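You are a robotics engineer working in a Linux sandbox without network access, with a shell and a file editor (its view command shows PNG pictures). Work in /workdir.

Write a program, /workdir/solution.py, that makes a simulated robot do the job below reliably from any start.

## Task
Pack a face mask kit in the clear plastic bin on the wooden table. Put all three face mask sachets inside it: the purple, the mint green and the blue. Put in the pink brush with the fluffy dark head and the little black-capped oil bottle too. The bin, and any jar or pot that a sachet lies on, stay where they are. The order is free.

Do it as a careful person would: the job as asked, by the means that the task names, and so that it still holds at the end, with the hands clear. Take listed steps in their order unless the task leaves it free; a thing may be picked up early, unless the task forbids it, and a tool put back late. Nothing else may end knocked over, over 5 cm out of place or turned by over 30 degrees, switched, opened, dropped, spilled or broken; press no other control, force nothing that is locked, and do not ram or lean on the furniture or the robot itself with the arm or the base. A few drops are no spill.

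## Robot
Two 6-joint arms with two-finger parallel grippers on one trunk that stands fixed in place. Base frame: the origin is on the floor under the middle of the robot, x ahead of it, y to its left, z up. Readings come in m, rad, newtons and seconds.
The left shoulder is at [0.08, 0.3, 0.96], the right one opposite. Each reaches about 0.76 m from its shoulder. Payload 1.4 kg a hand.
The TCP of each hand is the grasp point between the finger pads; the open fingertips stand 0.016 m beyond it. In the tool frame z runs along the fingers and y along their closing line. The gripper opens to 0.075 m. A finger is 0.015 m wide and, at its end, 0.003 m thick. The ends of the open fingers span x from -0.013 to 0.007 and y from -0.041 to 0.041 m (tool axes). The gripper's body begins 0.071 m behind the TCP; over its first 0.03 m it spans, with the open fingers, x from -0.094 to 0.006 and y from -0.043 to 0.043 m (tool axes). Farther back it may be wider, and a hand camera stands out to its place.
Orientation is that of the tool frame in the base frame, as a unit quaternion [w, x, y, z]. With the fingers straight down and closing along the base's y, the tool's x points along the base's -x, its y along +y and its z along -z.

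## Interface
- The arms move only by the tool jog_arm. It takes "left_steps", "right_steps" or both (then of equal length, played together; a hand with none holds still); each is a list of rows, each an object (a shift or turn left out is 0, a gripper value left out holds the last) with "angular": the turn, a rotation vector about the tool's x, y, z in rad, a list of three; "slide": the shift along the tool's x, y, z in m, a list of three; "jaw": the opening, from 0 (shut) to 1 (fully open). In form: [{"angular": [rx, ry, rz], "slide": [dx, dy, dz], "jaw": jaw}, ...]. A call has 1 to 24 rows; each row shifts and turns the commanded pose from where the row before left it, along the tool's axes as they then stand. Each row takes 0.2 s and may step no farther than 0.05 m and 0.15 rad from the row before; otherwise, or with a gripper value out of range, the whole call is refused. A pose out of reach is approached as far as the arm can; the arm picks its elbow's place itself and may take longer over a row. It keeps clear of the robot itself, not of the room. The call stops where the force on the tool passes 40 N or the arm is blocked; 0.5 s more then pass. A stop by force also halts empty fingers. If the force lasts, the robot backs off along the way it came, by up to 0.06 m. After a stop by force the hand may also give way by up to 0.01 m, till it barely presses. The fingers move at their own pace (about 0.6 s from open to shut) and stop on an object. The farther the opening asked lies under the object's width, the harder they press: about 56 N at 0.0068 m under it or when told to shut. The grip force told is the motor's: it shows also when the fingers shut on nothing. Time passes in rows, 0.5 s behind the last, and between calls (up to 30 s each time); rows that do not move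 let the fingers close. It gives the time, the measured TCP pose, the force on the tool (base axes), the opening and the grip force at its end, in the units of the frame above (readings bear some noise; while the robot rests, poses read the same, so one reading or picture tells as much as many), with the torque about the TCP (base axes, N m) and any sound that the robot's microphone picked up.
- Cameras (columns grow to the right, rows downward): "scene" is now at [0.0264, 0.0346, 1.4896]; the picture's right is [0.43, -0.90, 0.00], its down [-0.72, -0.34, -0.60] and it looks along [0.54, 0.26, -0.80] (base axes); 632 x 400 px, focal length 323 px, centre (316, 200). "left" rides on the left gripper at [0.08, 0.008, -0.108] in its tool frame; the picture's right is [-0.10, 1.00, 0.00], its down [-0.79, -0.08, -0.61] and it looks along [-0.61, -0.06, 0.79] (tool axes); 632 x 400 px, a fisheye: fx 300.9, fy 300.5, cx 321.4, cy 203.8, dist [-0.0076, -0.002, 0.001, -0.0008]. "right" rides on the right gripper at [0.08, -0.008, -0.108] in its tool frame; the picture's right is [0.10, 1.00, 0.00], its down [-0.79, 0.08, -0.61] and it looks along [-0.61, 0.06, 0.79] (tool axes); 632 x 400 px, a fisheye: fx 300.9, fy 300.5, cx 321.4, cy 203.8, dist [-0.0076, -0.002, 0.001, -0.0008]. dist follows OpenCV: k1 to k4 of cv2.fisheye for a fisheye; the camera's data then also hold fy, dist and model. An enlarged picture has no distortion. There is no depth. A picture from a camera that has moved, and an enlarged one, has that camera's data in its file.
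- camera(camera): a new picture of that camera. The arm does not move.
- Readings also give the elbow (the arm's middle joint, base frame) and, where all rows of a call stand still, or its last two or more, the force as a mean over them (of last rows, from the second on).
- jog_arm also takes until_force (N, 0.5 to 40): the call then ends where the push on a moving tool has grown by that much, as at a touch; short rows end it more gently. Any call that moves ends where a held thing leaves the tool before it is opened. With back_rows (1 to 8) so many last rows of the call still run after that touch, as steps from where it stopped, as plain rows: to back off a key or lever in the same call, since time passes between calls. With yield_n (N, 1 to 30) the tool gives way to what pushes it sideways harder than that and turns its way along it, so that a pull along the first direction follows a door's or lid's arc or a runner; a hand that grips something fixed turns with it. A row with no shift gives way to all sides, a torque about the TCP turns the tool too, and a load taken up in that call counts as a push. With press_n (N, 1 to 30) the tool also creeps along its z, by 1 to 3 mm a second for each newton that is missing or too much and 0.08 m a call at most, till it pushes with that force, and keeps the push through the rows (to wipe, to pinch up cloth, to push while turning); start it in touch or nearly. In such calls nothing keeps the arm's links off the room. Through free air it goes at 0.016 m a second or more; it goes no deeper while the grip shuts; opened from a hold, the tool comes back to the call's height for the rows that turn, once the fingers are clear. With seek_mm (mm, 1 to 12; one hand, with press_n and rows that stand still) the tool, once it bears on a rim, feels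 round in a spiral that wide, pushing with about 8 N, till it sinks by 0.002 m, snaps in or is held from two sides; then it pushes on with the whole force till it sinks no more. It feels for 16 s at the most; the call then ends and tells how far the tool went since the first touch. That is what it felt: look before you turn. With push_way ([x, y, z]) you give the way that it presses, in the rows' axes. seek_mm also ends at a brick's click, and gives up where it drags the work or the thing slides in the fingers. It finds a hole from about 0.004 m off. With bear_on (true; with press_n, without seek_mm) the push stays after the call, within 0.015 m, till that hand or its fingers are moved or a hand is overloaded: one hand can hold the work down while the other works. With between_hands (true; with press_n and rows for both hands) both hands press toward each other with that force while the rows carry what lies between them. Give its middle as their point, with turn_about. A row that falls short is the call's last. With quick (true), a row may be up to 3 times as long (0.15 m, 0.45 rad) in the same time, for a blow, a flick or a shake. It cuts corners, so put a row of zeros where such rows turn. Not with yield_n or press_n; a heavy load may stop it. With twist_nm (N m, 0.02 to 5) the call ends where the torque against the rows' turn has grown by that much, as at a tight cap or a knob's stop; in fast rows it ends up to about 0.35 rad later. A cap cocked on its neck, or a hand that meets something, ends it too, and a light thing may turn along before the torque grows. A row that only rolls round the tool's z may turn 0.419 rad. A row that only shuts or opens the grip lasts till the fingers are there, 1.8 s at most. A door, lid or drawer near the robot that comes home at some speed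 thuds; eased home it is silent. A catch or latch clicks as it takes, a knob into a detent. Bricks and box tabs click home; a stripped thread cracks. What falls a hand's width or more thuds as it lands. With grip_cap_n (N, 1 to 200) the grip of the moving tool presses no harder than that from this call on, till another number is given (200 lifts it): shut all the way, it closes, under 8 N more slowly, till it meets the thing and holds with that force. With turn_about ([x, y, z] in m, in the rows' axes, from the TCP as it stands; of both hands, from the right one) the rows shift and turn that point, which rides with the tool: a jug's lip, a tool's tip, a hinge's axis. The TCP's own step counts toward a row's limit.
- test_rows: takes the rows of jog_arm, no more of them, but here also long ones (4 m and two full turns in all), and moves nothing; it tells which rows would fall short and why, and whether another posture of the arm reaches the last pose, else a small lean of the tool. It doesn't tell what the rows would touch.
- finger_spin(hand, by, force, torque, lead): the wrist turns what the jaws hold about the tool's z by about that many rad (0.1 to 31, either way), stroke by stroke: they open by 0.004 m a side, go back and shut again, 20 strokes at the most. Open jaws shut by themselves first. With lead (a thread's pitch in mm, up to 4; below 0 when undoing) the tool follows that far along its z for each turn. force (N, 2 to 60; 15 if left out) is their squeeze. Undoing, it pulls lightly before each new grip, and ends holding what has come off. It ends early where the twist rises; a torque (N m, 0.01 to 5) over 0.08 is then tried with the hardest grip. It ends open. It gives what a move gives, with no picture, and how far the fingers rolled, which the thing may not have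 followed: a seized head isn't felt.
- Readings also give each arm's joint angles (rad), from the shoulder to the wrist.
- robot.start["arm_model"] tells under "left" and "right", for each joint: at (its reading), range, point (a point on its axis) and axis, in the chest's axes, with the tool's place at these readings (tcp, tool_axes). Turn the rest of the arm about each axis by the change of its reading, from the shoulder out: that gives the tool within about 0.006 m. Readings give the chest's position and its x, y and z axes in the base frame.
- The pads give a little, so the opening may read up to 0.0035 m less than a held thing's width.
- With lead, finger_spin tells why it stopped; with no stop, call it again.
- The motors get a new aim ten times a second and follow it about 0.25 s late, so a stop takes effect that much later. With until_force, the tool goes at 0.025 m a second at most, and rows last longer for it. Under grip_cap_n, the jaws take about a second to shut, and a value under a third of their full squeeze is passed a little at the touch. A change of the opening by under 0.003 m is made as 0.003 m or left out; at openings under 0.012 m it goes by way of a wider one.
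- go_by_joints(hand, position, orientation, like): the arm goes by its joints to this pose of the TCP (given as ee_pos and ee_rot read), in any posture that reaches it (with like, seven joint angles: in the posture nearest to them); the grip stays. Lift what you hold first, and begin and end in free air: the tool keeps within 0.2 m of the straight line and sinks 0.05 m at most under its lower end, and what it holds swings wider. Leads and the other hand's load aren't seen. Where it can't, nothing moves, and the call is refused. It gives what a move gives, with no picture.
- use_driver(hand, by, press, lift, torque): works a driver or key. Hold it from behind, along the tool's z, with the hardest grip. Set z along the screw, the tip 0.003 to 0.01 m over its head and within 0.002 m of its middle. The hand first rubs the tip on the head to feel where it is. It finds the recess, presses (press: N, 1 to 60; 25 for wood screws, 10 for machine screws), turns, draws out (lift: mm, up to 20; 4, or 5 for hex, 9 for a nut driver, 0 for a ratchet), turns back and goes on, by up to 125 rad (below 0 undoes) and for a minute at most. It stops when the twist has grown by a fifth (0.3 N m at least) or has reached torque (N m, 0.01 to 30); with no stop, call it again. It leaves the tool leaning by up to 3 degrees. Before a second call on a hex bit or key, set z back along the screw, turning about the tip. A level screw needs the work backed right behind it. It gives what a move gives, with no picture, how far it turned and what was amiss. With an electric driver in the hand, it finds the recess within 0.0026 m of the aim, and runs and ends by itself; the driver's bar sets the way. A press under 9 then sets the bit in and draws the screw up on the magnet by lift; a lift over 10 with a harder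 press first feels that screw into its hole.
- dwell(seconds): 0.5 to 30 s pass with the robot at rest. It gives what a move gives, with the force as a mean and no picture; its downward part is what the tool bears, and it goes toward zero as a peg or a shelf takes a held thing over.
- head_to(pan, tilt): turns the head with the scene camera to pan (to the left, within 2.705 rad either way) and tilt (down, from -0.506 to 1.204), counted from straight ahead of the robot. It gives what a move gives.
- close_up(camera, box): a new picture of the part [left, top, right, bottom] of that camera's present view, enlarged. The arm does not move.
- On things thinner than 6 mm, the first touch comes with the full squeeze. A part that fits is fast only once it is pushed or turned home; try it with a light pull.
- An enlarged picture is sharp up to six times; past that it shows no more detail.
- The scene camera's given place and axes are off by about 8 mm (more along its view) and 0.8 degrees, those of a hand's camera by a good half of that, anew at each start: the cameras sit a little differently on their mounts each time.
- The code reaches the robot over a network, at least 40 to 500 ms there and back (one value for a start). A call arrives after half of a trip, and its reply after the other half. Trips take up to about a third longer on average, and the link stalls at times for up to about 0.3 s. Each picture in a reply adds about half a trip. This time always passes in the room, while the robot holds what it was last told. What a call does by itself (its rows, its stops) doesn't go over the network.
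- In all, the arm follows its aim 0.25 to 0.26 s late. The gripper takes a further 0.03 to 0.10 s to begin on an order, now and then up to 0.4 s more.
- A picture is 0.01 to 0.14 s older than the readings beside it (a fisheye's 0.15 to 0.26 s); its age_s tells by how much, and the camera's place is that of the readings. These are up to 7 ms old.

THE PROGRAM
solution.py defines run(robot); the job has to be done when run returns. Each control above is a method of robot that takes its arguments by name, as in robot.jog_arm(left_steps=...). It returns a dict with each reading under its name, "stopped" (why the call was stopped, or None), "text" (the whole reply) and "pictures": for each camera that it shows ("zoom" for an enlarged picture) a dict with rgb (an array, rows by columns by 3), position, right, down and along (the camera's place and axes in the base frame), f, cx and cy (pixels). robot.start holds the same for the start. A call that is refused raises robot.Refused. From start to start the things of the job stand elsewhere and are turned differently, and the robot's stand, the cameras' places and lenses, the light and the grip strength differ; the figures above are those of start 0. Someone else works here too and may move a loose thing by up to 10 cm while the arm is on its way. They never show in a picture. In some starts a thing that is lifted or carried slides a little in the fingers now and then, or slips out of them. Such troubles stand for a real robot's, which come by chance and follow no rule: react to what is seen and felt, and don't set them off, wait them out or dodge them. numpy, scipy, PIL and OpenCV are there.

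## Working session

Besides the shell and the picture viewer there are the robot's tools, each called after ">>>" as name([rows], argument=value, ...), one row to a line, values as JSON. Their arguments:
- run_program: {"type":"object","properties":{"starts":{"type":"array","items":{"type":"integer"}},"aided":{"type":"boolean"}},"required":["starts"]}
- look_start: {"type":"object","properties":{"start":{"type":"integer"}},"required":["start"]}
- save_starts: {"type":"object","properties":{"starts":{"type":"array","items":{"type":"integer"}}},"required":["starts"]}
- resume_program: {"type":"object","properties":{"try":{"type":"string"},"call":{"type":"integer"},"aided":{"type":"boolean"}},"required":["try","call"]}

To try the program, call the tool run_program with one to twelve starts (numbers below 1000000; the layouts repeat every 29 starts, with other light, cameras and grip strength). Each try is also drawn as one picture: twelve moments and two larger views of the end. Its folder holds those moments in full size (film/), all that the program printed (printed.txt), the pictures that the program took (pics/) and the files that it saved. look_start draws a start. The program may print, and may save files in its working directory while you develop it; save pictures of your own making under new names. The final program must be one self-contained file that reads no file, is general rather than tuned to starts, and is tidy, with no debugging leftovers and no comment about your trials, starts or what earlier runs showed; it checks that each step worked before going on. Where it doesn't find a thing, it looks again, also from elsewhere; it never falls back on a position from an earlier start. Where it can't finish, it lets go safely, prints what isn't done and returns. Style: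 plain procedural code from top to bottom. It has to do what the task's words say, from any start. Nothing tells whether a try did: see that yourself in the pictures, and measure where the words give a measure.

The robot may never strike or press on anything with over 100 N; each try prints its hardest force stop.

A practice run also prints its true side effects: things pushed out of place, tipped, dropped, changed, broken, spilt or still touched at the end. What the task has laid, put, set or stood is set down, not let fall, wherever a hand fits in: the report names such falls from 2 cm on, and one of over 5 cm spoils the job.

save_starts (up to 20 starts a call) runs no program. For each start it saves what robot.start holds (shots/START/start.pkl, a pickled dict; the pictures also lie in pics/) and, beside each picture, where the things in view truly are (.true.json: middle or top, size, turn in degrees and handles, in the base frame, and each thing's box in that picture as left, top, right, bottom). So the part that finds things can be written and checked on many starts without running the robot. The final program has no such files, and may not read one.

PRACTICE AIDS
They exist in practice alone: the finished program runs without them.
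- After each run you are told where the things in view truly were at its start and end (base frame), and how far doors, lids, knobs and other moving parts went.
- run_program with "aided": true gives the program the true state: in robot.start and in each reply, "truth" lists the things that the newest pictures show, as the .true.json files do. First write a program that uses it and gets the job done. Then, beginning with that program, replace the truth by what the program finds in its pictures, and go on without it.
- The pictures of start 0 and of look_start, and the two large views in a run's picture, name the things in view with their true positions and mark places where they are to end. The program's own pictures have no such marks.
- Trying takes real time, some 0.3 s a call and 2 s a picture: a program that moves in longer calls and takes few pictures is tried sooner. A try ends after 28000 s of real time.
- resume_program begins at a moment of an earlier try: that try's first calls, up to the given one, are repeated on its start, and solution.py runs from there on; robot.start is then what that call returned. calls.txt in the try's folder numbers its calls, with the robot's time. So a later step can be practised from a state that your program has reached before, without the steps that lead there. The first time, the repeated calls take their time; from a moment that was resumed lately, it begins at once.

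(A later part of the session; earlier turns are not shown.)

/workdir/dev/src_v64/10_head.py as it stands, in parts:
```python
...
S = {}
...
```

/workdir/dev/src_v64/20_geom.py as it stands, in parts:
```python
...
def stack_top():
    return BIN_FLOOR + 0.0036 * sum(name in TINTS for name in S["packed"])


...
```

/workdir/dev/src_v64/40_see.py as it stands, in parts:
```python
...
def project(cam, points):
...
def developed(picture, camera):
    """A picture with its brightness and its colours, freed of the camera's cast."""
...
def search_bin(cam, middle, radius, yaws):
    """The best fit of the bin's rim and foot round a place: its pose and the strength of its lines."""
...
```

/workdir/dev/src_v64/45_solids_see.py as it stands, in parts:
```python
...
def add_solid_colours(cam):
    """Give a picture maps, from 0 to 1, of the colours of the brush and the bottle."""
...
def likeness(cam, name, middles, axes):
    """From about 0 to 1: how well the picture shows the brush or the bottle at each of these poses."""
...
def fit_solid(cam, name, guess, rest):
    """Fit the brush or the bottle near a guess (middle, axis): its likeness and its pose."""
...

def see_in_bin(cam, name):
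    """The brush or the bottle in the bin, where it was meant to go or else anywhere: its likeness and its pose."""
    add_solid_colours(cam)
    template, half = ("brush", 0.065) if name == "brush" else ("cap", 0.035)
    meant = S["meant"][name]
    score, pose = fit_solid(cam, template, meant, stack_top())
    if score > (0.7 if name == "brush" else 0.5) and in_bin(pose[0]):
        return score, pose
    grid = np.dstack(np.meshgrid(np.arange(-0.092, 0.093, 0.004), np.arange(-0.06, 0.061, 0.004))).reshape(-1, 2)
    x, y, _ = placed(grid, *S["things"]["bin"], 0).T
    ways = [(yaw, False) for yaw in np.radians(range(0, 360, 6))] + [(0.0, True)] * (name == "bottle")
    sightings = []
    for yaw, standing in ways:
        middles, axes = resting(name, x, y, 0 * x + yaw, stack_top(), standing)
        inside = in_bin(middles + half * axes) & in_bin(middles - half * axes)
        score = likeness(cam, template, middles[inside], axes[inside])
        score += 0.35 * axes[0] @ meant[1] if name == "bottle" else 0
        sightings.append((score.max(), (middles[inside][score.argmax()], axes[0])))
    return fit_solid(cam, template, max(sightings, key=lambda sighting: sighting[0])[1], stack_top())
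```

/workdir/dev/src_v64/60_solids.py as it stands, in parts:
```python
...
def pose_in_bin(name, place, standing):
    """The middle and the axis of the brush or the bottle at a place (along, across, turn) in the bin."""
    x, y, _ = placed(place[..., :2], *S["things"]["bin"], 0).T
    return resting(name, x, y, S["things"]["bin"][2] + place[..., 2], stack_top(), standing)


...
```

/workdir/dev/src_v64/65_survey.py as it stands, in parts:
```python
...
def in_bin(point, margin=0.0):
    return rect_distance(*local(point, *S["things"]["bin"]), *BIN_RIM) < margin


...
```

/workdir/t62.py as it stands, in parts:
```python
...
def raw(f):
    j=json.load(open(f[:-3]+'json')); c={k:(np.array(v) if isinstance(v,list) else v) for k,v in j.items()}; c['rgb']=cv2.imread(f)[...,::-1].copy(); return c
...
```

```bash
cd /workdir && sed -n 1215,1590p solution.py
```

```text
# Where the head looks in turn, from the middle of the work.
LOOKOUTS = np.array([[0.0, 0.0, 0.0], [0.0, -0.33, 0.0], [0.0, 0.33, 0.0], [-0.15, 0.0, 0.0], [0.25, 0.0, 0.0]])
SURE = 0.88              # a likeness that needs no second look


def in_bin(point, margin=0.0):
    return rect_distance(*local(point, *S["things"]["bin"]), *BIN_RIM) < margin


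def first_look():
    """Find the sachets, turning the head about if need be, and calibrate the head camera on three views of them."""
    sightings = {}
    for spot in S["middle"] + LOOKOUTS:
        aim_head(spot)
        view = S["view"]
        for name in TINTS:
            found = None if name in sightings else find_sachet(name, view, raw=True)
            if found:
                sightings[name] = [found]
        if len(sightings) == len(TINTS):
            break
    if not sightings:
        raise Failed("no sachet was found")
    S["middle"][1] = np.mean([seen[0][0][1] for seen in sightings.values()])
    for spot in S["middle"] + LOOKOUTS[1:3]:
        aim_head(spot)
        for name, seen in sightings.items():
            first = seen[0][0]
            close = zoom(first[[0, 1, 3]], 0.11, raw=True)
            pose, share, edges = fit_sachet(close, name, first, 0.1)
            if share > 0.6 and np.linalg.norm((pose - first)[:2]) < 0.03:
                seen.append((pose, close, edges))
    calibrate_head(sightings)


def place_sachet(name, view):
    """Note where a sachet lies in this view, and on what."""
    if name in S["taken"] and floor_change(S["taken"].pop(name), (S["things"]["bin"], S["bin view"])) > 0.3:
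        S["packed"].add(name)
        return True
    if name in S["things"]:
        pose, share, _ = fit_sachet(view, name, S["things"][name], 1e-4)
        if share > 0.6 and np.linalg.norm((pose - S["things"][name])[:2]) < 0.005:
            return True
    found = find_sachet(name, view)
    if found is None:
        return False
    rough, close, _ = found
    height = min(SACHET_HEIGHTS + (TABLE + SACHET_THICK / 2,), key=lambda z: abs(z - rough[3]))
    x, y, _ = on_plane(close, project(close, rough[[0, 1, 3]]), height)
    S["things"][name] = pose = fit_sachet(close, name, np.array([x, y, rough[2], height]), 1e-4)[0]
    support = S["things"].get(name + " support")
    if pose[3] > TABLE + 0.02 and (support is None or np.linalg.norm(support[:2] - pose[:2]) > 0.03):
        S["things"][name + " support"] = pose[[0, 1, 3]] - 0.003 * UP
    return True


def place_solid(name, view):
    """Note where the brush or the bottle is; an unsure sighting on the table gives way to one in the bin."""
    score, pose = see_on_table(view, name)
    if 0.5 < score < SURE:
        score, pose = see_on_table(closer(view, pose[0], 0.12), name)
    outside = score > 0.75 and not in_bin(pose[0], 0.06 * (name in S["packed"]))
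    if name in S["taken"] and (outside or name not in S["packed"]):
        bin_score, bin_pose = see_in_bin(S["bin view"], name)
        if bin_score > (score - 0.15 if outside and score > SURE else 0.4):
            S["things"][name] = bin_pose
            S["packed"].add(name)
            return True
    if outside:
        S["things"][name] = pose
        S["packed"].discard(name)
    return outside or name in S["packed"]


def place_bin(view):
    """Note where the bin is, and keep a close picture of it."""
    found = measure_bin(S["things"]["bin"]) if "bin" in S["things"] else None
    found = found or find_bin(view)
    if found:
        for name in S["packed"] & S["things"].keys():
            middle, axis = S["things"][name]
            S["things"][name] = middle + (found[0] - S["things"]["bin"]) * [1, 1, 0], axis
        S["things"]["bin"], S["bin view"] = found
    return bool(found)


def place_thing(name, view):
    return (place_sachet if name in TINTS else place_solid)(name, view)


def survey(names):
    """Look with the head camera where the bin and these things are now, and forget those that are not found."""
    bin_found, missing = False, names
    for spot in S["middle"] + LOOKOUTS:
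        aim_head(spot)
        view = zoom(spot, 0.28)
        bin_found = bin_found or place_bin(view)
        if bin_found:
            missing = [name for name in missing if not place_thing(name, view)]
            if not missing:
                break
    if not bin_found:
        raise Failed("the bin was not found")
    for name in missing:
        S["things"].pop(name, None)


def search_by_hand(name):
    """Look with the hand cameras, from several sides, for a thing that the head camera does not find."""
    found = False
    for hand in SIDE:
        postures = viewing_postures(hand, S["middle"] + LOOKOUTS + 0.05 * UP, 10, np.random.default_rng(0))
        while postures and not found:
            swing_to_nearest(hand, postures)
            found = place_thing(name, hand_picture(hand))
        park(hand)
    return found


def floor_change(before, after):
    """The share of the bin's floor whose colour differs between two (pose, picture) pairs of the bin."""
    grid = np.dstack(np.meshgrid(np.linspace(-0.06, 0.06, 25), np.linspace(-0.04, 0.04, 17)))
    first, second = [read_at(cv2.blur(cam["tint"], (5, 5)), project(cam, placed(grid, *pose, stack_top())))
                     for pose, cam in (before, after)]
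    return (np.linalg.norm(first - second, axis=2) > 0.09).mean()


def still_there(name, place, seen):
    """Fail on a thing that is not seen at its place, unless a survey since the last such doubt found it there."""
    if not seen and np.linalg.norm(S["doubted"].pop(name, np.inf) - place[:2]) > 0.005:
        S["doubted"][name] = place[:2]
        raise Failed(f"the {KIT.get(name, name)} is not seen where it was")
    return seen


def check_bin():
    """Check that a corner and a side of the bin still show where they were; the arm may hide the others."""
    pose = S["things"]["bin"]
    aim_head(S["middle"])
    close = zoom(np.r_[pose[:2], TABLE + 0.04], 0.15)
    rim, corners, foot = bin_lines(close, ridge_maps(close), pose)
    still_there("bin", pose, corners.max() > 0.6 and max(rim.max(), foot.max()) > 0.6)


# ---------------------------------------------------------------- taking and setting down

SACHET_SQUEEZE = 6.5
SOLID_SQUEEZE = 40.0
LEAST_WIDTH = {"brush": 0.007, "bottle": 0.014, **dict.fromkeys(TINTS, 0.0004)}


def shut(hand, squeeze):
    jog(hand, [{"jaw": 0.0}, {}, {}, {}], grip_cap_n=squeeze)


def holds(hand, name):
    return gap_of(hand) > LEAST_WIDTH[name] and S["reading"][hand + "_grip_force"] > 1.5


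def check_hold(hand, name):
    if not holds(hand, name):
        raise Failed("the fingers are empty")


def carry(hand, load, tcp, axes):
    swing(hand, solve(hand, tcp, axes)[0], load)
    settle(hand, tcp, axes, 0.003)
    check_hold(hand, load["name"])


def withdraw(hand):
    """Let go, draw the hand back and up, and park it."""
    for _ in range(3):
        try:
            tcp, axes = tool(hand)
            if tcp[2] < 0.93 and np.abs(joints(hand) - PARK[hand]).max() > 0.2:
                set_gap(hand, gap_of(hand) + 0.012)
                straight(hand, tcp - 0.035 * axes[:, 2] + np.array([[0.005], [0.08]]) * UP, [axes, axes], 0.06)
            return park(hand)
        except Failed as failure:
            print(f"{hand} arm: {failure}")


def take_sachet(name, hand, grip, pick):
    """Pinch a sachet by an end that overhangs its jar."""
    sachet = S["things"][name]
    set_gap(hand, PINCH_GAP)
    tcp, axes = pick_path(sachet, *pick, grip)
    swing(hand, solve(hand, tcp[0], axes[0])[0])
    cam = hand_picture(hand)
    seen, _, edges = fit_sachet(cam, name, sachet, 1e-4)
    near = np.linalg.norm((seen - sachet)[:3] * [1, 1, 0.08]) < 0.015
    if still_there(name, sachet, near and shows_corner(cam, seen, edges)):
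        sachet = seen
    tcp, axes = pick_path(sachet, *pick, grip)
    straight(hand, tcp[1], axes[1])
    settle(hand, tcp[1], axes[1], 0.004)
    straight(hand, tcp[2], axes[2], 0.05)
    settle(hand, tcp[2], axes[2], 0.003)
    shut(hand, SACHET_SQUEEZE)
    check_hold(hand, name)
    at, turned = tool(hand)
    level = frame(sachet[2] + pick[0], pick[1])
    grip = (np.arctan2(*(level.T @ turned[:, 2])[1::-1]), grip[1], (at[:2] - sachet[:2]) @ level[:2, 1])
    return {"name": name, "grip": grip, "lift": (tcp[2:], axes[2:])}


def lay_sachet(hand, load):
    """Lower a hanging sachet into the bin and drape it on the floor."""
    cost, way = best_lay(hand, load["grip"])
    if cost == np.inf:
        raise Failed("no way to lay it was found")
    tcp, axes = lay_path(*way, load["grip"])
    carry(hand, load, tcp[0], axes[0])
    check_bin()
    straight(hand, tcp[1], axes[1], 0.06)
    straight(hand, tcp[2], axes[2], 0.06)
    straight(hand, tcp[3:6], axes[3:6], 0.06)
    settle(hand, tcp[5], axes[5], 0.004)
    set_gap(hand, RELEASE_GAP)
    straight(hand, *draw_out_path(hand, tcp[5], axes[5], way[0]), 0.06)


def take_solid(name, hand, grip):
    """Grip the brush by its handle or the bottle by its cap."""
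    set_gap(hand, TAKE_GAP[name])
    way = best_take(hand, name, grip)[1]
    tcp, axes = take_path(name, *way, grip)
    swing(hand, solve(hand, tcp[0], axes[0])[0])
    cam = hand_picture(hand)
    add_solid_colours(cam)
    middle, axis = S["things"][name]
    score, (seen, seen_axis) = fit_solid(cam, "cap" if axis[2] > 0.7 else name, (middle, axis), TABLE)
    ray = (seen - cam["position"]) / np.linalg.norm(seen - cam["position"])
    off = np.cross(ray, np.cross(seen - middle, ray))
    if still_there(name, middle, score > 0.6 and np.linalg.norm(off) < 0.013 and seen_axis @ axis > 0.985):
        S["things"][name] = middle + 0.7 * off * [1, 1, 0], axis
        tcp, axes = take_path(name, *way, grip)
    near = 1 if name == "bottle" else 2
    straight(hand, tcp[near], axes[near], 0.08)
    settle(hand, tcp[near], axes[near])
    straight(hand, tcp[3], axes[3], 0.05)
    settle(hand, tcp[3], axes[3])
    shut(hand, SOLID_SQUEEZE)
    check_hold(hand, name)
    return dict(solid_load(name, grip, *tool(hand)), lift=(tcp[3:], axes[3:]))


def set_solid_down(hand, load):
    """Set the brush or the bottle down in the bin."""
    name = load["name"]
    cost, place, roll = best_set_down(hand, load, load["places"])
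    if cost == np.inf:
        raise Failed("no way to set it down was found")
    S["meant"][name] = pose_in_bin(name, place, load["standing"])
    tcp, axes = set_down_path(load, place, roll)
    carry(hand, load, tcp[0], axes[0])
    check_bin()
    for i, within in ((1, 0.003), (2, 0.002)):
        straight(hand, tcp[i], axes[i], 0.06)
        settle(hand, tcp[i], axes[i], within)
    creep_down(hand, tcp[3])
    check_hold(hand, name)
    set_gap(hand, load["gap"])
    straight(hand, tcp[2::-2], axes[2::-2], 0.06)


def stand_aside(hand, load):
    """Raise a load and swing it out of the head camera's view of the bin."""
    tcp, axes = tool(hand)
    straight(hand, tcp + max(load["lift"][0][-1, 2] + 0.02 - tcp[2], 0.01) * UP, axes, 0.06)
    swing(hand, np.r_[min(joints(hand)[0], -0.45), joints(hand)[1:]], load)


def deliver(hand, load):
    """Lift a load and bring it to its place. After a mishap, back away and try anew; in the end, put it back."""
    name, (tcp, axes) = load["name"], load["lift"]
    S["meant"][name] = S["things"].pop(name)
    S["taken"][name] = S["things"]["bin"], S["bin view"]
    straight(hand, tcp[1:], axes[1:], 0.07)
    for attempt in range(4):
        try:
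            if attempt:
                stand_aside(hand, load)
                survey([])
            check_hold(hand, name)
            return lay_sachet(hand, load) if name in TINTS else set_solid_down(hand, load)
        except Failed:
            S["reading"] = S["robot"].dwell(seconds=1.0)
            if not holds(hand, name):
                raise
    stand_aside(hand, load)
    carry(hand, load, tcp[-1], axes[-1])
    straight(hand, tcp[-2::-1], axes[-2::-1], 0.05)
    raise Failed("it could not be brought to its place")


# ---------------------------------------------------------------- the job

def pack_solid(name):
    places = bin_places(name)
    _, hand, grip = plan_solid(name, places)
    if hand is None:
        raise Failed("no way to take it was found")
    deliver(hand, dict(take_solid(name, hand, grip), places=places))
    park(hand)


def pack_sachet(name):
    _, hand, grip, pick = plan_sachet(name)
    if hand is None:
        raise Failed("no way to take it was found")
    deliver(hand, take_sachet(name, hand, grip, pick))
    park(hand)


def prepare():
    """Fold the arms away, find the things, and calibrate the cameras and the arms."""
    for hand in SIDE:
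        tcp, axes = tool(hand)
        straight(hand, tcp + 0.09 * UP, axes, 0.2)
        park(hand)
    first_look()
    survey(KIT)
    for hand in SIDE:
        calibrate_arm(hand)
        park(hand)


def next_thing(tries):
    """What to pack next: a fallen bottle goes on top, and whatever keeps failing waits for the rest."""
    fallen = "bottle" in S["things"] and S["things"]["bottle"][1][2] < 0.7
    on_top = ("bottle", "brush") if fallen else ("brush",)
    left = [name for name in KIT if name not in S["packed"] and tries[name] < 6]
    return min(left, key=lambda name: (tries[name] // 3, name in on_top), default=None)


def pack_kit():
    """Look, pack the next thing that is not in the bin, and look again."""
    tries = dict.fromkeys(KIT, 0)
    while True:
        survey([name for name in KIT if name not in TINTS or name not in S["packed"]])
        name = next_thing(tries)
        while name and name not in S["things"]:
            if not search_by_hand(name):
                print(f"{KIT[name]}: not found")
                tries[name] += 3
            name = next_thing(tries)
        if name is None:
            return
        tries[name] += 1
        try:
            (pack_sachet if name in TINTS else pack_solid)(name)
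        except Failed as failure:
            print(f"{KIT[name]}: {failure}")
            for hand in SIDE:
                withdraw(hand)


def run(robot):
    S.clear()
    S.update(robot=robot, reading=robot.start, things={}, taken={}, meant={}, doubted={}, packed=set(), cast={},
             middle=np.array([0.51, 0.18, TABLE]), head=None, head_fix=np.zeros(6),
             arm_fix={hand: np.zeros(15) for hand in SIDE}, views={hand: [] for hand in SIDE})
    try:
        prepare()
        pack_kit()
    except (Failed, robot.Refused) as failure:
        print(f"Stopped: {failure}")
        for hand in SIDE:
            withdraw(hand)
    left_out = [KIT[name] for name in KIT if name not in S["packed"]]
    print("Not in the bin: " + ", ".join(left_out) if left_out else "The kit is packed.")
```

```bash
cd /workdir && cat t62.py | head -30; cat > t75.py <<'EOF'
import glob,numpy as np,cv2
from t62 import M,S,raw
r='runs/064_start9529/pics/'
S['cast']={}; M.developed(raw(r+'008_scene.png'),'scene')
for n in (162,271,327):
    cam=M.developed(raw(f'{r}{n}_zoom.png'),'scene')
    pose,lines=M.search_bin(cam,np.array([0.361,0.084]),0.03,np.radians(5+np.arange(-12,13,2)))
    S['things']={'bin':pose}; S['packed']={'blue'}; S['meant']={'bottle':M.pose_in_bin('bottle',np.array([-0.077,0.043,0]),True)}
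    M.add_solid_colours(cam)
    sc,(mid,ax)=M.fit_solid(cam,'cap',S['meant']['bottle'],M.stack_top())
    u,v=M.project(cam,mid+[0,0,0.039]).astype(int)
    print(n,sc,mid,S['meant']['bottle'][0])
    np.set_printoptions(linewidth=200,precision=2,suppress=True)
    print(cam['light'][v-21:v+22:3,u-21:u+22:3].astype(int))
EOF
python3 t75.py; cat runs/064_start9529/printed.txt
```

```text
import sys,json,glob,importlib.util,numpy as np,cv2
sp=importlib.util.spec_from_file_location('sol','solution.py'); M=importlib.util.module_from_spec(sp); sp.loader.exec_module(M); S=M.S
np.set_printoptions(precision=3,suppress=True,linewidth=200)
def raw(f):
    j=json.load(open(f[:-3]+'json')); c={k:(np.array(v) if isinstance(v,list) else v) for k,v in j.items()}; c['rgb']=cv2.imread(f)[...,::-1].copy(); return c
if __name__=='__main__':
    r='runs/041_start9427/pics/'
    S['cast']={}; M.developed(raw(sorted(glob.glob(r+'*_scene.png'))[1]),'scene')
    ims=[]
    for n in (149,151,175,177,203,205,206,207,208,236,238,239,240,241):
        cam=M.developed(raw(f'{r}{n}_zoom.png'),'scene'); sc,p=M.see_on_table(cam,'bottle'); print(n,round(cam['f']),round(sc,2),p)
        im=cam['rgb'][...,::-1].copy()
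        if p is not None:
            a,b=M.project(cam,np.array([p[0]-0.04*p[1],p[0]+0.04*p[1]])).astype(int); cv2.line(im,tuple(a),tuple(b),(0,0,255),1)
        im=cv2.resize(im,(400,253)); cv2.putText(im,f'{n} {sc:.2f}',(4,16),0,0.55,(0,255,255),2); ims.append(im)
    while len(ims)%4: ims.append(ims[0]*0)
    cv2.imwrite('m.png',np.vstack([np.hstack(ims[i:i+4]) for i in range(0,len(ims),4)]))
162 0.3182496495642944 [0.263 0.119 0.848] [0.276 0.121 0.848]
[[ 43  43  44  44  41  38  49  57  58  60  64  65  65  63  65]
 [ 43  42  44  44  40  38  52  56  56  60  63  65  57  56  57]
 [ 42  43  44  43  39  38  47  50  53  59  63  64  61  63  64]
 [ 43  43  44  43  36  31  33  37  36  42  57  61  55  53  51]
 [ 43  42  43  39  38  50  69  84  76  47  36  50  61  60  56]
 [ 42  42  37  39  43  51  51  53  69  74  44  43 104  60  47]
 [ 42  39  33  34  39  38  38  38  39  53  50  33  88 108  48]
 [ 41  37  34  30  37  38  43  46  39  41  44  37  32  49  43]
 [ 40  36  34  28  38  36  36  39  38  37  36  37  28  39  40]
 [ 42  39  36  25  36  37  33  34  37  36  32  36  26  37  38]
 [ 42  41  43  28  29  37  38  38  37  29  32  28  27  34  35]
 [ 43  44  36  46  27  26  29  29  26  31  35  21  32  34  36]
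 [ 44  46  34  39  60  43  35  33  41  41  22  27  31  36  36]
 [ 44  49  42  32  31  49  55  46  32  21  25  30  31  36  32]
 [ 42  51  42  38  34  28  23  21  21  27  29  34  39  35  30]]
271 0.7221539913949336 [0.26 0.12 0.85] [0.28 0.12 0.85]
[[39 38 64 76 77 76 69 66 70 75 78 78 77 79 79]
 [38 45 72 71 53 34 28 31 33 43 65 84 83 81 73]
 [39 56 70 45 28 29 34 38 41 36 34 61 82 80 80]
 [39 58 49 29 24 26 24 24 28 33 32 34 66 75 75]
 [37 38 29 23 24 25 24 24 23 25 30 30 46 70 71]
 [37 33 29 22 23 24 24 25 24 25 26 28 33 63 70]
 [37 34 27 21 24 23 22 23 24 23 24 29 28 47 63]
 [37 33 34 22 22 24 23 23 25 23 23 27 27 42 49]
 [35 36 35 28 21 23 23 23 23 20 25 24 26 37 44]
 [35 42 30 40 36 22 21 21 22 28 27 19 29 35 41]
 [37 44 35 27 48 58 51 41 38 30 18 23 29 33 37]
 [38 44 39 30 23 23 27 22 18 17 21 24 30 35 33]
 [39 45 39 32 28 23 21 18 18 20 21 24 36 34 33]
 [40 43 38 38 32 25 21 18 19 20 27 37 34 34 34]
 [42 43 37 39 38 37 31 28 31 41 40 40 37 35 39]]
327 0.6944591552019119 [0.26 0.12 0.85] [0.28 0.12 0.85]
[[39 38 61 74 74 74 70 68 70 77 79 78 73 70 69]
 [38 43 70 72 62 41 31 32 33 40 56 75 76 75 74]
 [38 49 70 56 34 27 32 38 41 40 34 46 69 70 70]
 [38 44 57 33 25 26 26 25 27 33 35 30 48 65 64]
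 [37 35 31 25 24 25 24 24 25 25 29 28 34 57 61]
 [37 35 31 23 23 23 24 25 25 24 25 26 31 48 60]
 [37 36 30 21 22 23 23 23 24 24 25 25 31 37 55]
 [36 34 35 24 21 24 23 23 23 24 22 26 26 36 45]
 [35 36 35 33 22 22 23 24 23 22 22 26 20 33 42]
 [35 41 33 33 39 24 21 21 21 25 30 21 23 33 41]
 [36 43 38 26 41 59 52 41 38 35 23 20 27 30 36]
 [36 43 42 32 24 23 29 25 21 19 22 24 26 33 34]
 [35 45 41 33 28 26 21 18 19 22 24 24 30 34 34]
 [37 44 37 38 34 26 22 19 18 20 24 34 34 34 32]
 [40 44 38 38 37 37 32 27 28 36 40 39 37 34 36]]
oil bottle: not found
The kit is packed.
```

```bash
cd /workdir && grep -n "see_in_bin" src/*.py && python3 - <<'EOF'
import re
p='src/45_solids_see.py'; s=open(p).read()
old=s[s.index('def see_in_bin'):s.index('    grid = np.dstack(np.meshgrid(np.arange(-0.092')]
new='''def see_in_bin(view, name):
    """The brush or the bottle in the bin, where it was meant to go or else anywhere: its likeness and its pose."""
    template, half = ("brush", 0.065) if name == "brush" else ("cap", 0.035)
    meant, close = S["meant"][name], S["bin view"]
    for cam in (close, view):
        add_solid_colours(cam)
        score, pose = fit_solid(cam, template, meant, stack_top())
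        if score > (0.7 if name == "brush" else 0.5) and in_bin(pose[0]):
            return score, pose
'''
s=s.replace(old,new)
s=s.replace('score = likeness(cam, template, middles[inside], axes[inside])','score = likeness(close, template, middles[inside], axes[inside])')
s=s.replace('return fit_solid(cam, template, max(sightings','return fit_solid(close, template, max(sightings')
open(p,'w').write(s)
p='src/65_survey.py'; s=open(p).read()
s=s.replace('see_in_bin(S["bin view"], name)','see_in_bin(view, name)')
open(p,'w').write(s)
EOF
./build.sh final; diff solution.py dev/solution_v64.py; ls runs/064_start9529/pics | grep png | sed -n '1,400p' | awk -F_ '$1>=158 && $1<=275' | tr '\n' ' '; sed -n 438,505p solution.py
```

```text
src/45_solids_see.py:126:def see_in_bin(cam, name):
src/65_survey.py:67:        bin_score, bin_pose = see_in_bin(S["bin view"], name)
1589 solution.py
946c946
< def see_in_bin(view, name):
---
> def see_in_bin(cam, name):
947a948
>     add_solid_colours(cam)
949,954c950,953
<     meant, close = S["meant"][name], S["bin view"]
<     for cam in (close, view):
<         add_solid_colours(cam)
<         score, pose = fit_solid(cam, template, meant, stack_top())
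<         if score > (0.7 if name == "brush" else 0.5) and in_bin(pose[0]):
<             return score, pose
---
>     meant = S["meant"][name]
>     score, pose = fit_solid(cam, template, meant, stack_top())
>     if score > (0.7 if name == "brush" else 0.5) and in_bin(pose[0]):
>         return score, pose
962c961
<         score = likeness(close, template, middles[inside], axes[inside])
---
>         score = likeness(cam, template, middles[inside], axes[inside])
965c964
<     return fit_solid(close, template, max(sightings, key=lambda sighting: sighting[0])[1], stack_top())
---
>     return fit_solid(cam, template, max(sightings, key=lambda sighting: sighting[0])[1], stack_top())
1280c1279
<         bin_score, bin_pose = see_in_bin(view, name)
---
>         bin_score, bin_pose = see_in_bin(S["bin view"], name)
161_zoom.png 162_zoom.png 164_scene.png 165_zoom.png 167_scene.png 168_zoom.png 170_scene.png 171_zoom.png 173_scene.png 174_zoom.png 177_left.png 180_left.png 184_left.png 187_left.png 190_left.png 194_left.png 197_left.png 200_left.png 204_left.png 207_left.png 213_right.png 216_right.png 219_right.png 222_right.png 226_right.png 230_right.png 233_right.png 237_right.png 240_right.png 243_right.png 250_left.png 259_scene.png 260_zoom.png 270_zoom.png 271_zoom.png 272_zoom.png                 for colour, weight in ((GREY, 1.0), (WOOD, 0.7)))
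    return np.array([edge[i] + 0.0025 for edge, i in zip(edges, np.unravel_index(votes.argmax(), votes.shape))])


def developed(picture, camera):
    """A picture with its brightness and its colours, freed of the camera's cast."""
    cam = dict(picture)
    logs = np.log(cv2.GaussianBlur(cam["rgb"].astype(np.float32), (0, 0), 1.2) + 1)
    tint = logs[..., [0, 2]] - logs[..., 1:2]
    cam["light"] = np.exp(logs).mean(2)
    if camera not in S["cast"]:
        S["cast"][camera] = colour_cast(tint[cam["light"] > 30])
    cam["tint"] = (tint - S["cast"][camera]).astype(np.float32)
    cam["free"] = np.ones(cam["light"].shape, np.uint8)
    return cam


def aim_head(point):
    """Turn the head to a point, unless it looks there already, and keep its wide picture."""
    d = np.asarray(point) - [0.0, 0.0, 1.49]
    aim = float(np.arctan2(d[1], d[0])), float(np.clip(np.arctan2(-d[2], np.hypot(d[0], d[1])), 0.3, 1.15))
    if aim != S["head"]:
        S["head"] = aim
        S["robot"].head_to(pan=aim[0], tilt=aim[1])
        S["view"] = developed(S["robot"].camera(camera="scene")["pictures"]["scene"], "scene")


def zoom(point, half, raw=False):
    """An enlarged head picture that reaches half (m) above and below a point."""
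    for turned in (False, True):
        view = S["view"]
        height, width = view["light"].shape
        u, v = project(view, np.asarray(point))
        b = max(half * view["f"] / max((point - view["position"]) @ view["along"], 0.2), height / 12)
        a = b * width / height
        if turned or (0.8 * b < u < width - 0.8 * b and 0.8 * b < v < height - 0.8 * b):
            break
        aim_head(point)
    a, b = min(a, width / 2), min(b, height / 2)
    u, v = np.clip(u, a, width - a), np.clip(v, b, height - b)
    box = [int(u - a), int(v - b), int(u + a), int(v + b)]
    cam = developed(S["robot"].close_up(camera="scene", box=box)["pictures"]["zoom"], "scene")
    return cam if raw else remounted(cam, S["head_fix"])


def closer(cam, point, half, raw=False):
    """A closer look at a point of this picture; that of a hand camera is close enough as it is."""
    return cam if "dist" in cam else zoom(point, half, raw)


def hand_picture(hand, raw=False):
    """A picture of the hand's camera at rest, with the gripper and the lens's rim masked."""
    S["reading"] = S["robot"].dwell(seconds=0.5)
    cam = developed(S["robot"].camera(camera=hand)["pictures"][hand], hand)
    tcp, axes = chain(hand, joints(hand))[:2]
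    spheres = hand_spheres(gap_of(hand))
    for side in (1, -1):
        finger = spheres[(spheres[:, 3] == 0) & (side * spheres[:, 1] > 0), :3]
        inner = finger * [1, 0, 1] + [0, side * gap_of(hand) / 2, 0]
        pixels = project(cam, tcp + np.vstack([finger, inner]) @ axes.T)
        cv2.fillConvexPoly(cam["free"], cv2.convexHull(pixels.astype(np.int32)), 0)
    body = np.array(list(itertools.product((0.007, -0.1), (-0.05, 0.0, 0.05), (-0.068, -0.1))))
    cv2.fillConvexPoly(cam["free"], cv2.convexHull(project(cam, tcp + body @ axes.T).astype(np.int32)), 0)
    v, u = np.indices(cam["free"].shape)
    cam["free"][rays(cam, np.dstack([u, v])) @ cam["along"] < 0.5] = 0
    cam["free"] = cv2.erode(cam["free"], np.ones((25, 25), np.uint8))
    return cam if raw else arm_corrected(hand, cam, joints(hand), S["arm_fix"][hand])
```

```bash
cd /workdir && awk 'length>120' solution.py | wc -l; python3 -m pyflakes solution.py 2>/dev/null; for r in 052 064; do ls -d runs/${r}_* | sed 's/.*start//' | awk '{printf "%s(%d) ", $1, $1%29}'; echo; done; cp solution.py dev/solution_v65.py; cp -r src dev/src_v65
```

```text
0
9512(0) 9514(2) 9516(4) 9519(7) 9521(9) 9523(11) 9525(13) 9528(16) 9531(19) 9534(22) 9537(25) 9539(27) 
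9513(1) 9515(3) 9517(5) 9518(6) 9520(8) 9522(10) 9524(12) 9526(14) 9527(15) 9529(17) 9530(18) 9532(20) 
```

>>> run_program(starts=[9529,9533,9535,9536,9538,9540,9541,9543,9545,9548,9550,9552])

```text
start 9529: the program ran to its end; ended at 469 s after 205 calls; force stops 0; side effects: none; picture: runs/065_start9529/film.png
truly, at the start (base frame, m): face mask sachet middle [0.56, -0.15, 0.855], turned -90.0 degrees; clear organiser bin middle [0.361, 0.084, 0.837], turned -85.0 degrees; face mask sachet middle [0.66, 0.26, 0.897], turned -90.0 degrees; face mask sachet middle [0.48, 0.31, 0.855], turned -90.0 degrees; makeup brush middle [0.384, 0.318, 0.816], turned -98.0 degrees; oil dropper bottle middle [0.37, -0.12, 0.84], turned -90.0 degrees; lid middle [0.48, 0.31, 0.848], turned -90.0 degrees; face cream jar middle [0.48, 0.31, 0.825], turned -90.0 degrees; lid middle [0.37, -0.12, 0.874], turned -90.0 degrees; lid middle [0.56, -0.15, 0.848], turned -90.0 degrees; clay mask jar middle [0.56, -0.15, 0.825], turned -90.0 degrees; cotton bud pot middle [0.66, 0.26, 0.847], turned -90.0 degrees
truly, at the end (base frame, m): face mask sachet middle [0.372, 0.085, 0.817]; clear organiser bin middle [0.361, 0.084, 0.837], turned -85.0 degrees; face mask sachet middle [0.37, 0.086, 0.813]; face mask sachet middle [0.369, 0.083, 0.806]; makeup brush middle [0.363, 0.083, 0.836], turned 38.0 degrees; oil dropper bottle middle [0.277, 0.117, 0.845], turned -42.0 degrees; lid middle [0.56, -0.15, 0.848], turned -89.0 degrees; clay mask jar middle [0.56, -0.15, 0.825], turned -89.0 degrees
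The kit is packed.

start 9533: the program ran to its end; ended at 410 s after 211 calls; force stops 0; side effects: none; picture: runs/065_start9533/film.png
truly, at the start (base frame, m): face mask sachet middle [0.61, -0.147, 0.855], turned -90.0 degrees; clear organiser bin middle [0.473, 0.081, 0.837], turned 116.0 degrees; face mask sachet middle [0.71, 0.263, 0.897], turned -90.0 degrees; face mask sachet middle [0.53, 0.313, 0.855], turned -90.0 degrees; makeup brush middle [0.43, 0.381, 0.816], turned -87.0 degrees; oil dropper bottle middle [0.42, -0.117, 0.84], turned -90.0 degrees; lid middle [0.53, 0.313, 0.848], turned -90.0 degrees; face cream jar middle [0.53, 0.313, 0.825], turned -90.0 degrees; lid middle [0.42, -0.117, 0.874], turned -90.0 degrees; lid middle [0.61, -0.147, 0.848], turned -90.0 degrees; clay mask jar middle [0.61, -0.147, 0.825], turned -90.0 degrees; cotton bud pot middle [0.71, 0.263, 0.847], turned -90.0 degrees
truly, at the end (base frame, m): face mask sachet middle [0.484, 0.085, 0.818]; clear organiser bin middle [0.473, 0.081, 0.837], turned 116.0 degrees; face mask sachet middle [0.483, 0.086, 0.814]; face mask sachet middle [0.482, 0.085, 0.806]; makeup brush middle [0.476, 0.083, 0.84], turned 57.0 degrees; oil dropper bottle middle [0.382, 0.082, 0.845], turned -67.0 degrees; lid middle [0.609, -0.147, 0.848], turned -90.0 degrees
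The kit is packed.

start 9535: the program ran to its end; ended at 408 s after 207 calls; force stops 0; side effects: none; picture: runs/065_start9535/film.png
truly, at the start (base frame, m): face mask sachet middle [0.61, -0.07, 0.855], turned -90.0 degrees; clear organiser bin middle [0.568, 0.155, 0.837], turned -162.0 degrees; face mask sachet middle [0.71, 0.34, 0.897], turned -90.0 degrees; face mask sachet middle [0.53, 0.39, 0.855], turned -90.0 degrees; makeup brush middle [0.357, 0.408, 0.816], turned -100.0 degrees; oil dropper bottle middle [0.42, -0.04, 0.84], turned -90.0 degrees; lid middle [0.53, 0.39, 0.848], turned -90.0 degrees; face cream jar middle [0.53, 0.39, 0.825], turned -90.0 degrees; lid middle [0.42, -0.04, 0.874], turned -90.0 degrees; cotton bud pot middle [0.71, 0.34, 0.847], turned -90.0 degrees; clay mask jar middle [0.61, -0.07, 0.825], turned -90.0 degrees
truly, at the end (base frame, m): face mask sachet middle [0.572, 0.144, 0.817]; clear organiser bin middle [0.568, 0.155, 0.837], turned -162.0 degrees; face mask sachet middle [0.572, 0.144, 0.813]; face mask sachet middle [0.571, 0.146, 0.806]; makeup brush middle [0.568, 0.149, 0.838], turned -101.0 degrees; oil dropper bottle middle [0.504, 0.219, 0.845], turned -138.0 degrees
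truly, parts that move: dial turns from 0 (shut) to 355 (open) degrees: 0 at the start, 0 to 0 on the way, 0 at the end
The kit is packed.

start 9536: the program ran to its end; ended at 399 s after 203 calls; force stops 0; side effects: none; picture: runs/065_start9536/film.png
truly, at the start (base frame, m): face mask sachet middle [0.61, -0.171, 0.855], turned -90.0 degrees; clear organiser bin middle [0.455, 0.053, 0.837], turned 141.0 degrees; face mask sachet middle [0.71, 0.239, 0.897], turned -90.0 degrees; face mask sachet middle [0.53, 0.289, 0.855], turned -90.0 degrees; makeup brush middle [0.391, 0.336, 0.816], turned 19.0 degrees; oil dropper bottle middle [0.42, -0.141, 0.84], turned -90.0 degrees; lid middle [0.53, 0.289, 0.848], turned -90.0 degrees; face cream jar middle [0.53, 0.289, 0.825], turned -90.0 degrees; lid middle [0.42, -0.141, 0.874], turned -90.0 degrees; lid middle [0.61, -0.171, 0.848], turned -90.0 degrees; clay mask jar middle [0.61, -0.171, 0.825], turned -90.0 degrees; cotton bud pot middle [0.71, 0.239, 0.847], turned -90.0 degrees
truly, at the end (base frame, m): face mask sachet middle [0.459, 0.061, 0.817]; clear organiser bin middle [0.455, 0.053, 0.837], turned 141.0 degrees; face mask sachet middle [0.46, 0.061, 0.813]; face mask sachet middle [0.461, 0.06, 0.806]; makeup brush middle [0.472, 0.064, 0.826], turned -91.0 degrees; oil dropper bottle middle [0.373, 0.015, 0.845], turned -54.0 degrees; lid middle [0.606, -0.171, 0.848], turned -91.0 degrees; clay mask jar middle [0.606, -0.171, 0.825], turned -91.0 degrees
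truly, parts that move: dial turns from 0 (shut) to 355 (open) degrees: 0 at the start, 0 to 0 on the way, 0 at the end
The kit is packed.

start 9538: the program ran to its end; ended at 435 s after 213 calls; force stops 0; side effects: none; picture: runs/065_start9538/film.png
truly, at the start (base frame, m): face mask sachet middle [0.61, 0.042, 0.855], turned -90.0 degrees; clear organiser bin middle [0.554, 0.319, 0.837], turned -5.0 degrees; face mask sachet middle [0.71, 0.452, 0.897], turned -90.0 degrees; face mask sachet middle [0.53, 0.502, 0.855], turned -90.0 degrees; makeup brush middle [0.414, 0.465, 0.816], turned 84.0 degrees; oil dropper bottle middle [0.42, 0.072, 0.84], turned -90.0 degrees; lid middle [0.42, 0.072, 0.874], turned -90.0 degrees; face cream jar middle [0.53, 0.502, 0.825], turned -90.0 degrees; clay mask jar middle [0.61, 0.042, 0.825], turned -90.0 degrees; cotton bud pot middle [0.71, 0.452, 0.847], turned -90.0 degrees
truly, at the end (base frame, m): face mask sachet middle [0.554, 0.33, 0.816]; clear organiser bin middle [0.554, 0.319, 0.837], turned -4.0 degrees; face mask sachet middle [0.554, 0.33, 0.812]; face mask sachet middle [0.553, 0.309, 0.806]; makeup brush middle [0.566, 0.334, 0.829], turned -60.0 degrees; oil dropper bottle middle [0.505, 0.241, 0.847], turned -34.0 degrees; lid middle [0.527, 0.502, 0.848], turned -91.0 degrees
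truly, parts that move: dial turns from 0 (shut) to 355 (open) degrees: 0 at the start, 0 to 0 on the way, 0 at the end
The kit is packed.

start 9540: the program ran to its end; ended at 366 s after 198 calls; force stops 0; side effects: none; picture: runs/065_start9540/film.png
truly, at the start (base frame, m): face mask sachet middle [0.61, -0.006, 0.855], turned -90.0 degrees; clear organiser bin middle [0.4, 0.237, 0.837], turned 151.0 degrees; face mask sachet middle [0.71, 0.404, 0.897], turned -90.0 degrees; face mask sachet middle [0.53, 0.454, 0.855], turned -90.0 degrees; makeup brush middle [0.381, 0.592, 0.816], turned 18.0 degrees; oil dropper bottle middle [0.42, 0.024, 0.84], turned -90.0 degrees; face cream jar middle [0.53, 0.454, 0.825], turned -90.0 degrees; lid middle [0.42, 0.024, 0.874], turned -90.0 degrees; cotton bud pot middle [0.71, 0.404, 0.847], turned -90.0 degrees; clay mask jar middle [0.61, -0.006, 0.825], turned -90.0 degrees
truly, at the end (base frame, m): face mask sachet middle [0.406, 0.247, 0.816]; clear organiser bin middle [0.4, 0.237, 0.837], turned 151.0 degrees; face mask sachet middle [0.405, 0.247, 0.812]; face mask sachet middle [0.404, 0.245, 0.806]; makeup brush middle [0.412, 0.244, 0.83], turned -81.0 degrees; oil dropper bottle middle [0.324, 0.186, 0.845], turned -46.0 degrees
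The kit is packed.

start 9541: the program ran to its end; ended at 479 s after 201 calls; force stops 0; side effects: none; picture: runs/065_start9541/film.png
truly, at the start (base frame, m): face mask sachet middle [0.61, -0.019, 0.855], turned -90.0 degrees; clear organiser bin middle [0.47, 0.169, 0.837], turned -68.0 degrees; face mask sachet middle [0.71, 0.391, 0.897], turned -90.0 degrees; face mask sachet middle [0.53, 0.441, 0.855], turned -90.0 degrees; makeup brush middle [0.394, 0.561, 0.816], turned 80.0 degrees; oil dropper bottle middle [0.42, 0.011, 0.84], turned -90.0 degrees; face cream jar middle [0.53, 0.441, 0.825], turned -90.0 degrees; lid middle [0.42, 0.011, 0.874], turned -90.0 degrees; cotton bud pot middle [0.71, 0.391, 0.847], turned -90.0 degrees; clay mask jar middle [0.61, -0.019, 0.825], turned -90.0 degrees
truly, at the end (base frame, m): face mask sachet middle [0.48, 0.173, 0.817]; clear organiser bin middle [0.47, 0.169, 0.837], turned -68.0 degrees; face mask sachet middle [0.48, 0.173, 0.812]; face mask sachet middle [0.479, 0.173, 0.806]; makeup brush middle [0.462, 0.172, 0.836], turned 55.0 degrees; oil dropper bottle middle [0.379, 0.177, 0.844], turned -94.0 degrees
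truly, parts that move: dial turns from 0 (shut) to 355 (open) degrees: 0 at the start, 0 to 0 on the way, 0 at the end
The kit is packed.

start 9543: the program ran to its end; ended at 372 s after 204 calls; force stops 0; side effects: none; picture: runs/065_start9543/film.png
truly, at the start (base frame, m): face mask sachet middle [0.56, -0.234, 0.855], turned -90.0 degrees; clear organiser bin middle [0.395, -0.036, 0.837], turned -94.0 degrees; face mask sachet middle [0.66, 0.176, 0.897], turned -90.0 degrees; face mask sachet middle [0.48, 0.226, 0.855], turned -90.0 degrees; makeup brush middle [0.358, 0.131, 0.816], turned -178.0 degrees; oil dropper bottle middle [0.37, -0.204, 0.84], turned -90.0 degrees; lid middle [0.37, -0.204, 0.874], turned -90.0 degrees; lid middle [0.48, 0.226, 0.848], turned -90.0 degrees; face cream jar middle [0.48, 0.226, 0.825], turned -90.0 degrees; lid middle [0.56, -0.234, 0.848], turned -90.0 degrees; clay mask jar middle [0.56, -0.234, 0.825], turned -90.0 degrees; cotton bud pot middle [0.66, 0.176, 0.847], turned -90.0 degrees
truly, at the end (base frame, m): face mask sachet middle [0.406, -0.037, 0.816]; clear organiser bin middle [0.395, -0.036, 0.837], turned -94.0 degrees; face mask sachet middle [0.406, -0.037, 0.812]; face mask sachet middle [0.404, -0.039, 0.806]; makeup brush middle [0.42, -0.031, 0.824], turned 139.0 degrees; oil dropper bottle middle [0.311, -0.073, 0.845], turned -78.0 degrees; lid middle [0.56, -0.234, 0.848], turned -90.0 degrees; clay mask jar middle [0.56, -0.234, 0.825], turned -90.0 degrees; lid middle [0.308, -0.076, 0.879], turned -78.0 degrees
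The kit is packed.

start 9545: the program ran to its end; ended at 454 s after 218 calls; force stops 0; side effects: none; picture: runs/065_start9545/film.png
truly, at the start (base frame, m): face mask sachet middle [0.562, -0.18, 0.855], turned -90.0 degrees; clear organiser bin middle [0.538, 0.021, 0.837], turned 167.0 degrees; face mask sachet middle [0.662, 0.23, 0.897], turned -90.0 degrees; face mask sachet middle [0.482, 0.28, 0.855], turned -90.0 degrees; makeup brush middle [0.389, 0.259, 0.816], turned 77.0 degrees; oil dropper bottle middle [0.372, -0.15, 0.84], turned -90.0 degrees; lid middle [0.482, 0.28, 0.848], turned -90.0 degrees; face cream jar middle [0.482, 0.28, 0.825], turned -90.0 degrees; lid middle [0.372, -0.15, 0.874], turned -90.0 degrees; lid middle [0.562, -0.18, 0.848], turned -90.0 degrees; clay mask jar middle [0.562, -0.18, 0.825], turned -90.0 degrees; cotton bud pot middle [0.662, 0.23, 0.848], turned -90.0 degrees
truly, at the end (base frame, m): face mask sachet middle [0.541, 0.031, 0.816]; clear organiser bin middle [0.538, 0.021, 0.837], turned 167.0 degrees; face mask sachet middle [0.54, 0.032, 0.812]; face mask sachet middle [0.536, 0.012, 0.806]; makeup brush middle [0.537, 0.044, 0.821], turned -142.0 degrees; oil dropper bottle middle [0.564, -0.068, 0.847], turned -25.0 degrees; lid middle [0.56, -0.18, 0.848], turned -90.0 degrees; clay mask jar middle [0.56, -0.18, 0.825], turned -90.0 degrees
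truly, parts that move: dial turns from 0 (shut) to 355 (open) degrees: 0 at the start, 0 to 0 on the way, 0 at the end
blue sachet: the blue sachet is not seen where it was
The kit is packed.

start 9548: the program ran to its end; ended at 410 s after 198 calls; force stops 0; side effects: none; picture: runs/065_start9548/film.png
truly, at the start (base frame, m): face mask sachet middle [0.56, -0.033, 0.855], turned -90.0 degrees; clear organiser bin middle [0.385, 0.154, 0.837], turned -75.0 degrees; face mask sachet middle [0.66, 0.377, 0.897], turned -90.0 degrees; face mask sachet middle [0.48, 0.427, 0.855], turned -90.0 degrees; makeup brush middle [0.362, 0.464, 0.816], turned -85.0 degrees; oil dropper bottle middle [0.37, -0.003, 0.84], turned -90.0 degrees; cotton bud pot middle [0.66, 0.377, 0.847], turned -90.0 degrees; lid middle [0.37, -0.003, 0.874], turned -90.0 degrees; clay mask jar middle [0.56, -0.033, 0.825], turned -90.0 degrees
truly, at the end (base frame, m): face mask sachet middle [0.396, 0.157, 0.816]; clear organiser bin middle [0.385, 0.154, 0.837], turned -75.0 degrees; face mask sachet middle [0.396, 0.157, 0.812]; face mask sachet middle [0.394, 0.156, 0.806]; makeup brush middle [0.402, 0.148, 0.828], turned -130.0 degrees; oil dropper bottle middle [0.295, 0.175, 0.845], turned -16.0 degrees; lid middle [0.478, 0.427, 0.848], turned -89.0 degrees; face cream jar middle [0.478, 0.427, 0.825], turned -89.0 degrees
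The kit is packed.

start 9550: the program ran to its end; ended at 442 s after 218 calls; force stops 0; side effects: none; picture: runs/065_start9550/film.png
truly, at the start (base frame, m): face mask sachet middle [0.61, 0.008, 0.855], turned -90.0 degrees; clear organiser bin middle [0.596, 0.214, 0.837], turned -115.0 degrees; face mask sachet middle [0.71, 0.418, 0.897], turned -90.0 degrees; face mask sachet middle [0.53, 0.468, 0.855], turned -90.0 degrees; makeup brush middle [0.432, 0.463, 0.816], turned 91.0 degrees; oil dropper bottle middle [0.42, 0.038, 0.84], turned -90.0 degrees; face cream jar middle [0.53, 0.468, 0.825], turned -90.0 degrees; lid middle [0.42, 0.038, 0.874], turned -90.0 degrees; cotton bud pot middle [0.71, 0.418, 0.847], turned -90.0 degrees; clay mask jar middle [0.61, 0.008, 0.825], turned -90.0 degrees
truly, at the end (base frame, m): face mask sachet middle [0.606, 0.208, 0.818]; clear organiser bin middle [0.596, 0.214, 0.837], turned -115.0 degrees; face mask sachet middle [0.605, 0.21, 0.814]; face mask sachet middle [0.604, 0.21, 0.806]; makeup brush middle [0.588, 0.204, 0.84], turned -4.0 degrees; oil dropper bottle middle [0.541, 0.288, 0.845], turned -114.0 degrees
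The kit is packed.

start 9552: the program ran to its end; ended at 354 s after 204 calls; force stops 0; side effects: none; picture: runs/065_start9552/film.png
truly, at the start (base frame, m): face mask sachet middle [0.66, -0.018, 0.855], turned -90.0 degrees; clear organiser bin middle [0.469, 0.212, 0.837], turned 176.0 degrees; face mask sachet middle [0.76, 0.392, 0.897], turned -90.0 degrees; face mask sachet middle [0.58, 0.442, 0.855], turned -90.0 degrees; makeup brush middle [0.478, 0.461, 0.816], turned -68.0 degrees; oil dropper bottle middle [0.47, 0.012, 0.84], turned -90.0 degrees; lid middle [0.58, 0.442, 0.848], turned -90.0 degrees; face cream jar middle [0.58, 0.442, 0.825], turned -90.0 degrees; lid middle [0.47, 0.012, 0.874], turned -90.0 degrees; cotton bud pot middle [0.76, 0.392, 0.847], turned -90.0 degrees; clay mask jar middle [0.66, -0.018, 0.825], turned -90.0 degrees
truly, at the end (base frame, m): face mask sachet middle [0.469, 0.208, 0.825]; clear organiser bin middle [0.469, 0.212, 0.837], turned 176.0 degrees; face mask sachet middle [0.469, 0.216, 0.819]; face mask sachet middle [0.47, 0.221, 0.806]; makeup brush middle [0.467, 0.21, 0.838], turned -138.0 degrees; oil dropper bottle middle [0.433, 0.296, 0.847], turned -156.0 degrees
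truly, parts that move: dial turns from 0 (shut) to 355 (open) degrees: 0 at the start, 0 to 0 on the way, 0 at the end
The kit is packed.
```

```bash
cd /workdir && cat fin2.py; python3 fin2.py 065
```

```text
import sys,glob,os,json,re,cv2,numpy as np
ims=[]
for r in sorted(glob.glob(f'runs/{sys.argv[1]}_start*')):
    zs=sorted(glob.glob(r+'/pics/*_zoom.png'))[-4:]
    fs=[json.load(open(z[:-3]+'json')) for z in zs]
    # last 'wide' zoom is followed by the bin close-up
    f=[j.get('f') or j.get('focal') or j.get('fx') for j in fs]
    i=max(k for k in range(len(f)) if f[k]==min(f) or f[k]<1.2*min(f))
    im=cv2.imread(zs[min(i+1,len(zs)-1)]); im=np.clip(im*min(2.5,190/np.percentile(im,95)),0,255).astype(np.uint8)
    im=cv2.resize(im,(632,400))[:,116:516].copy(); cv2.putText(im,os.path.basename(r)[9:],(4,16),0,0.55,(0,255,255),2); ims.append(im)
while len(ims)%4: ims.append(ims[0]*0)
cv2.imwrite('m.png',np.vstack([np.hstack(ims[i:i+4]) for i in range(0,len(ims),4)]))
```

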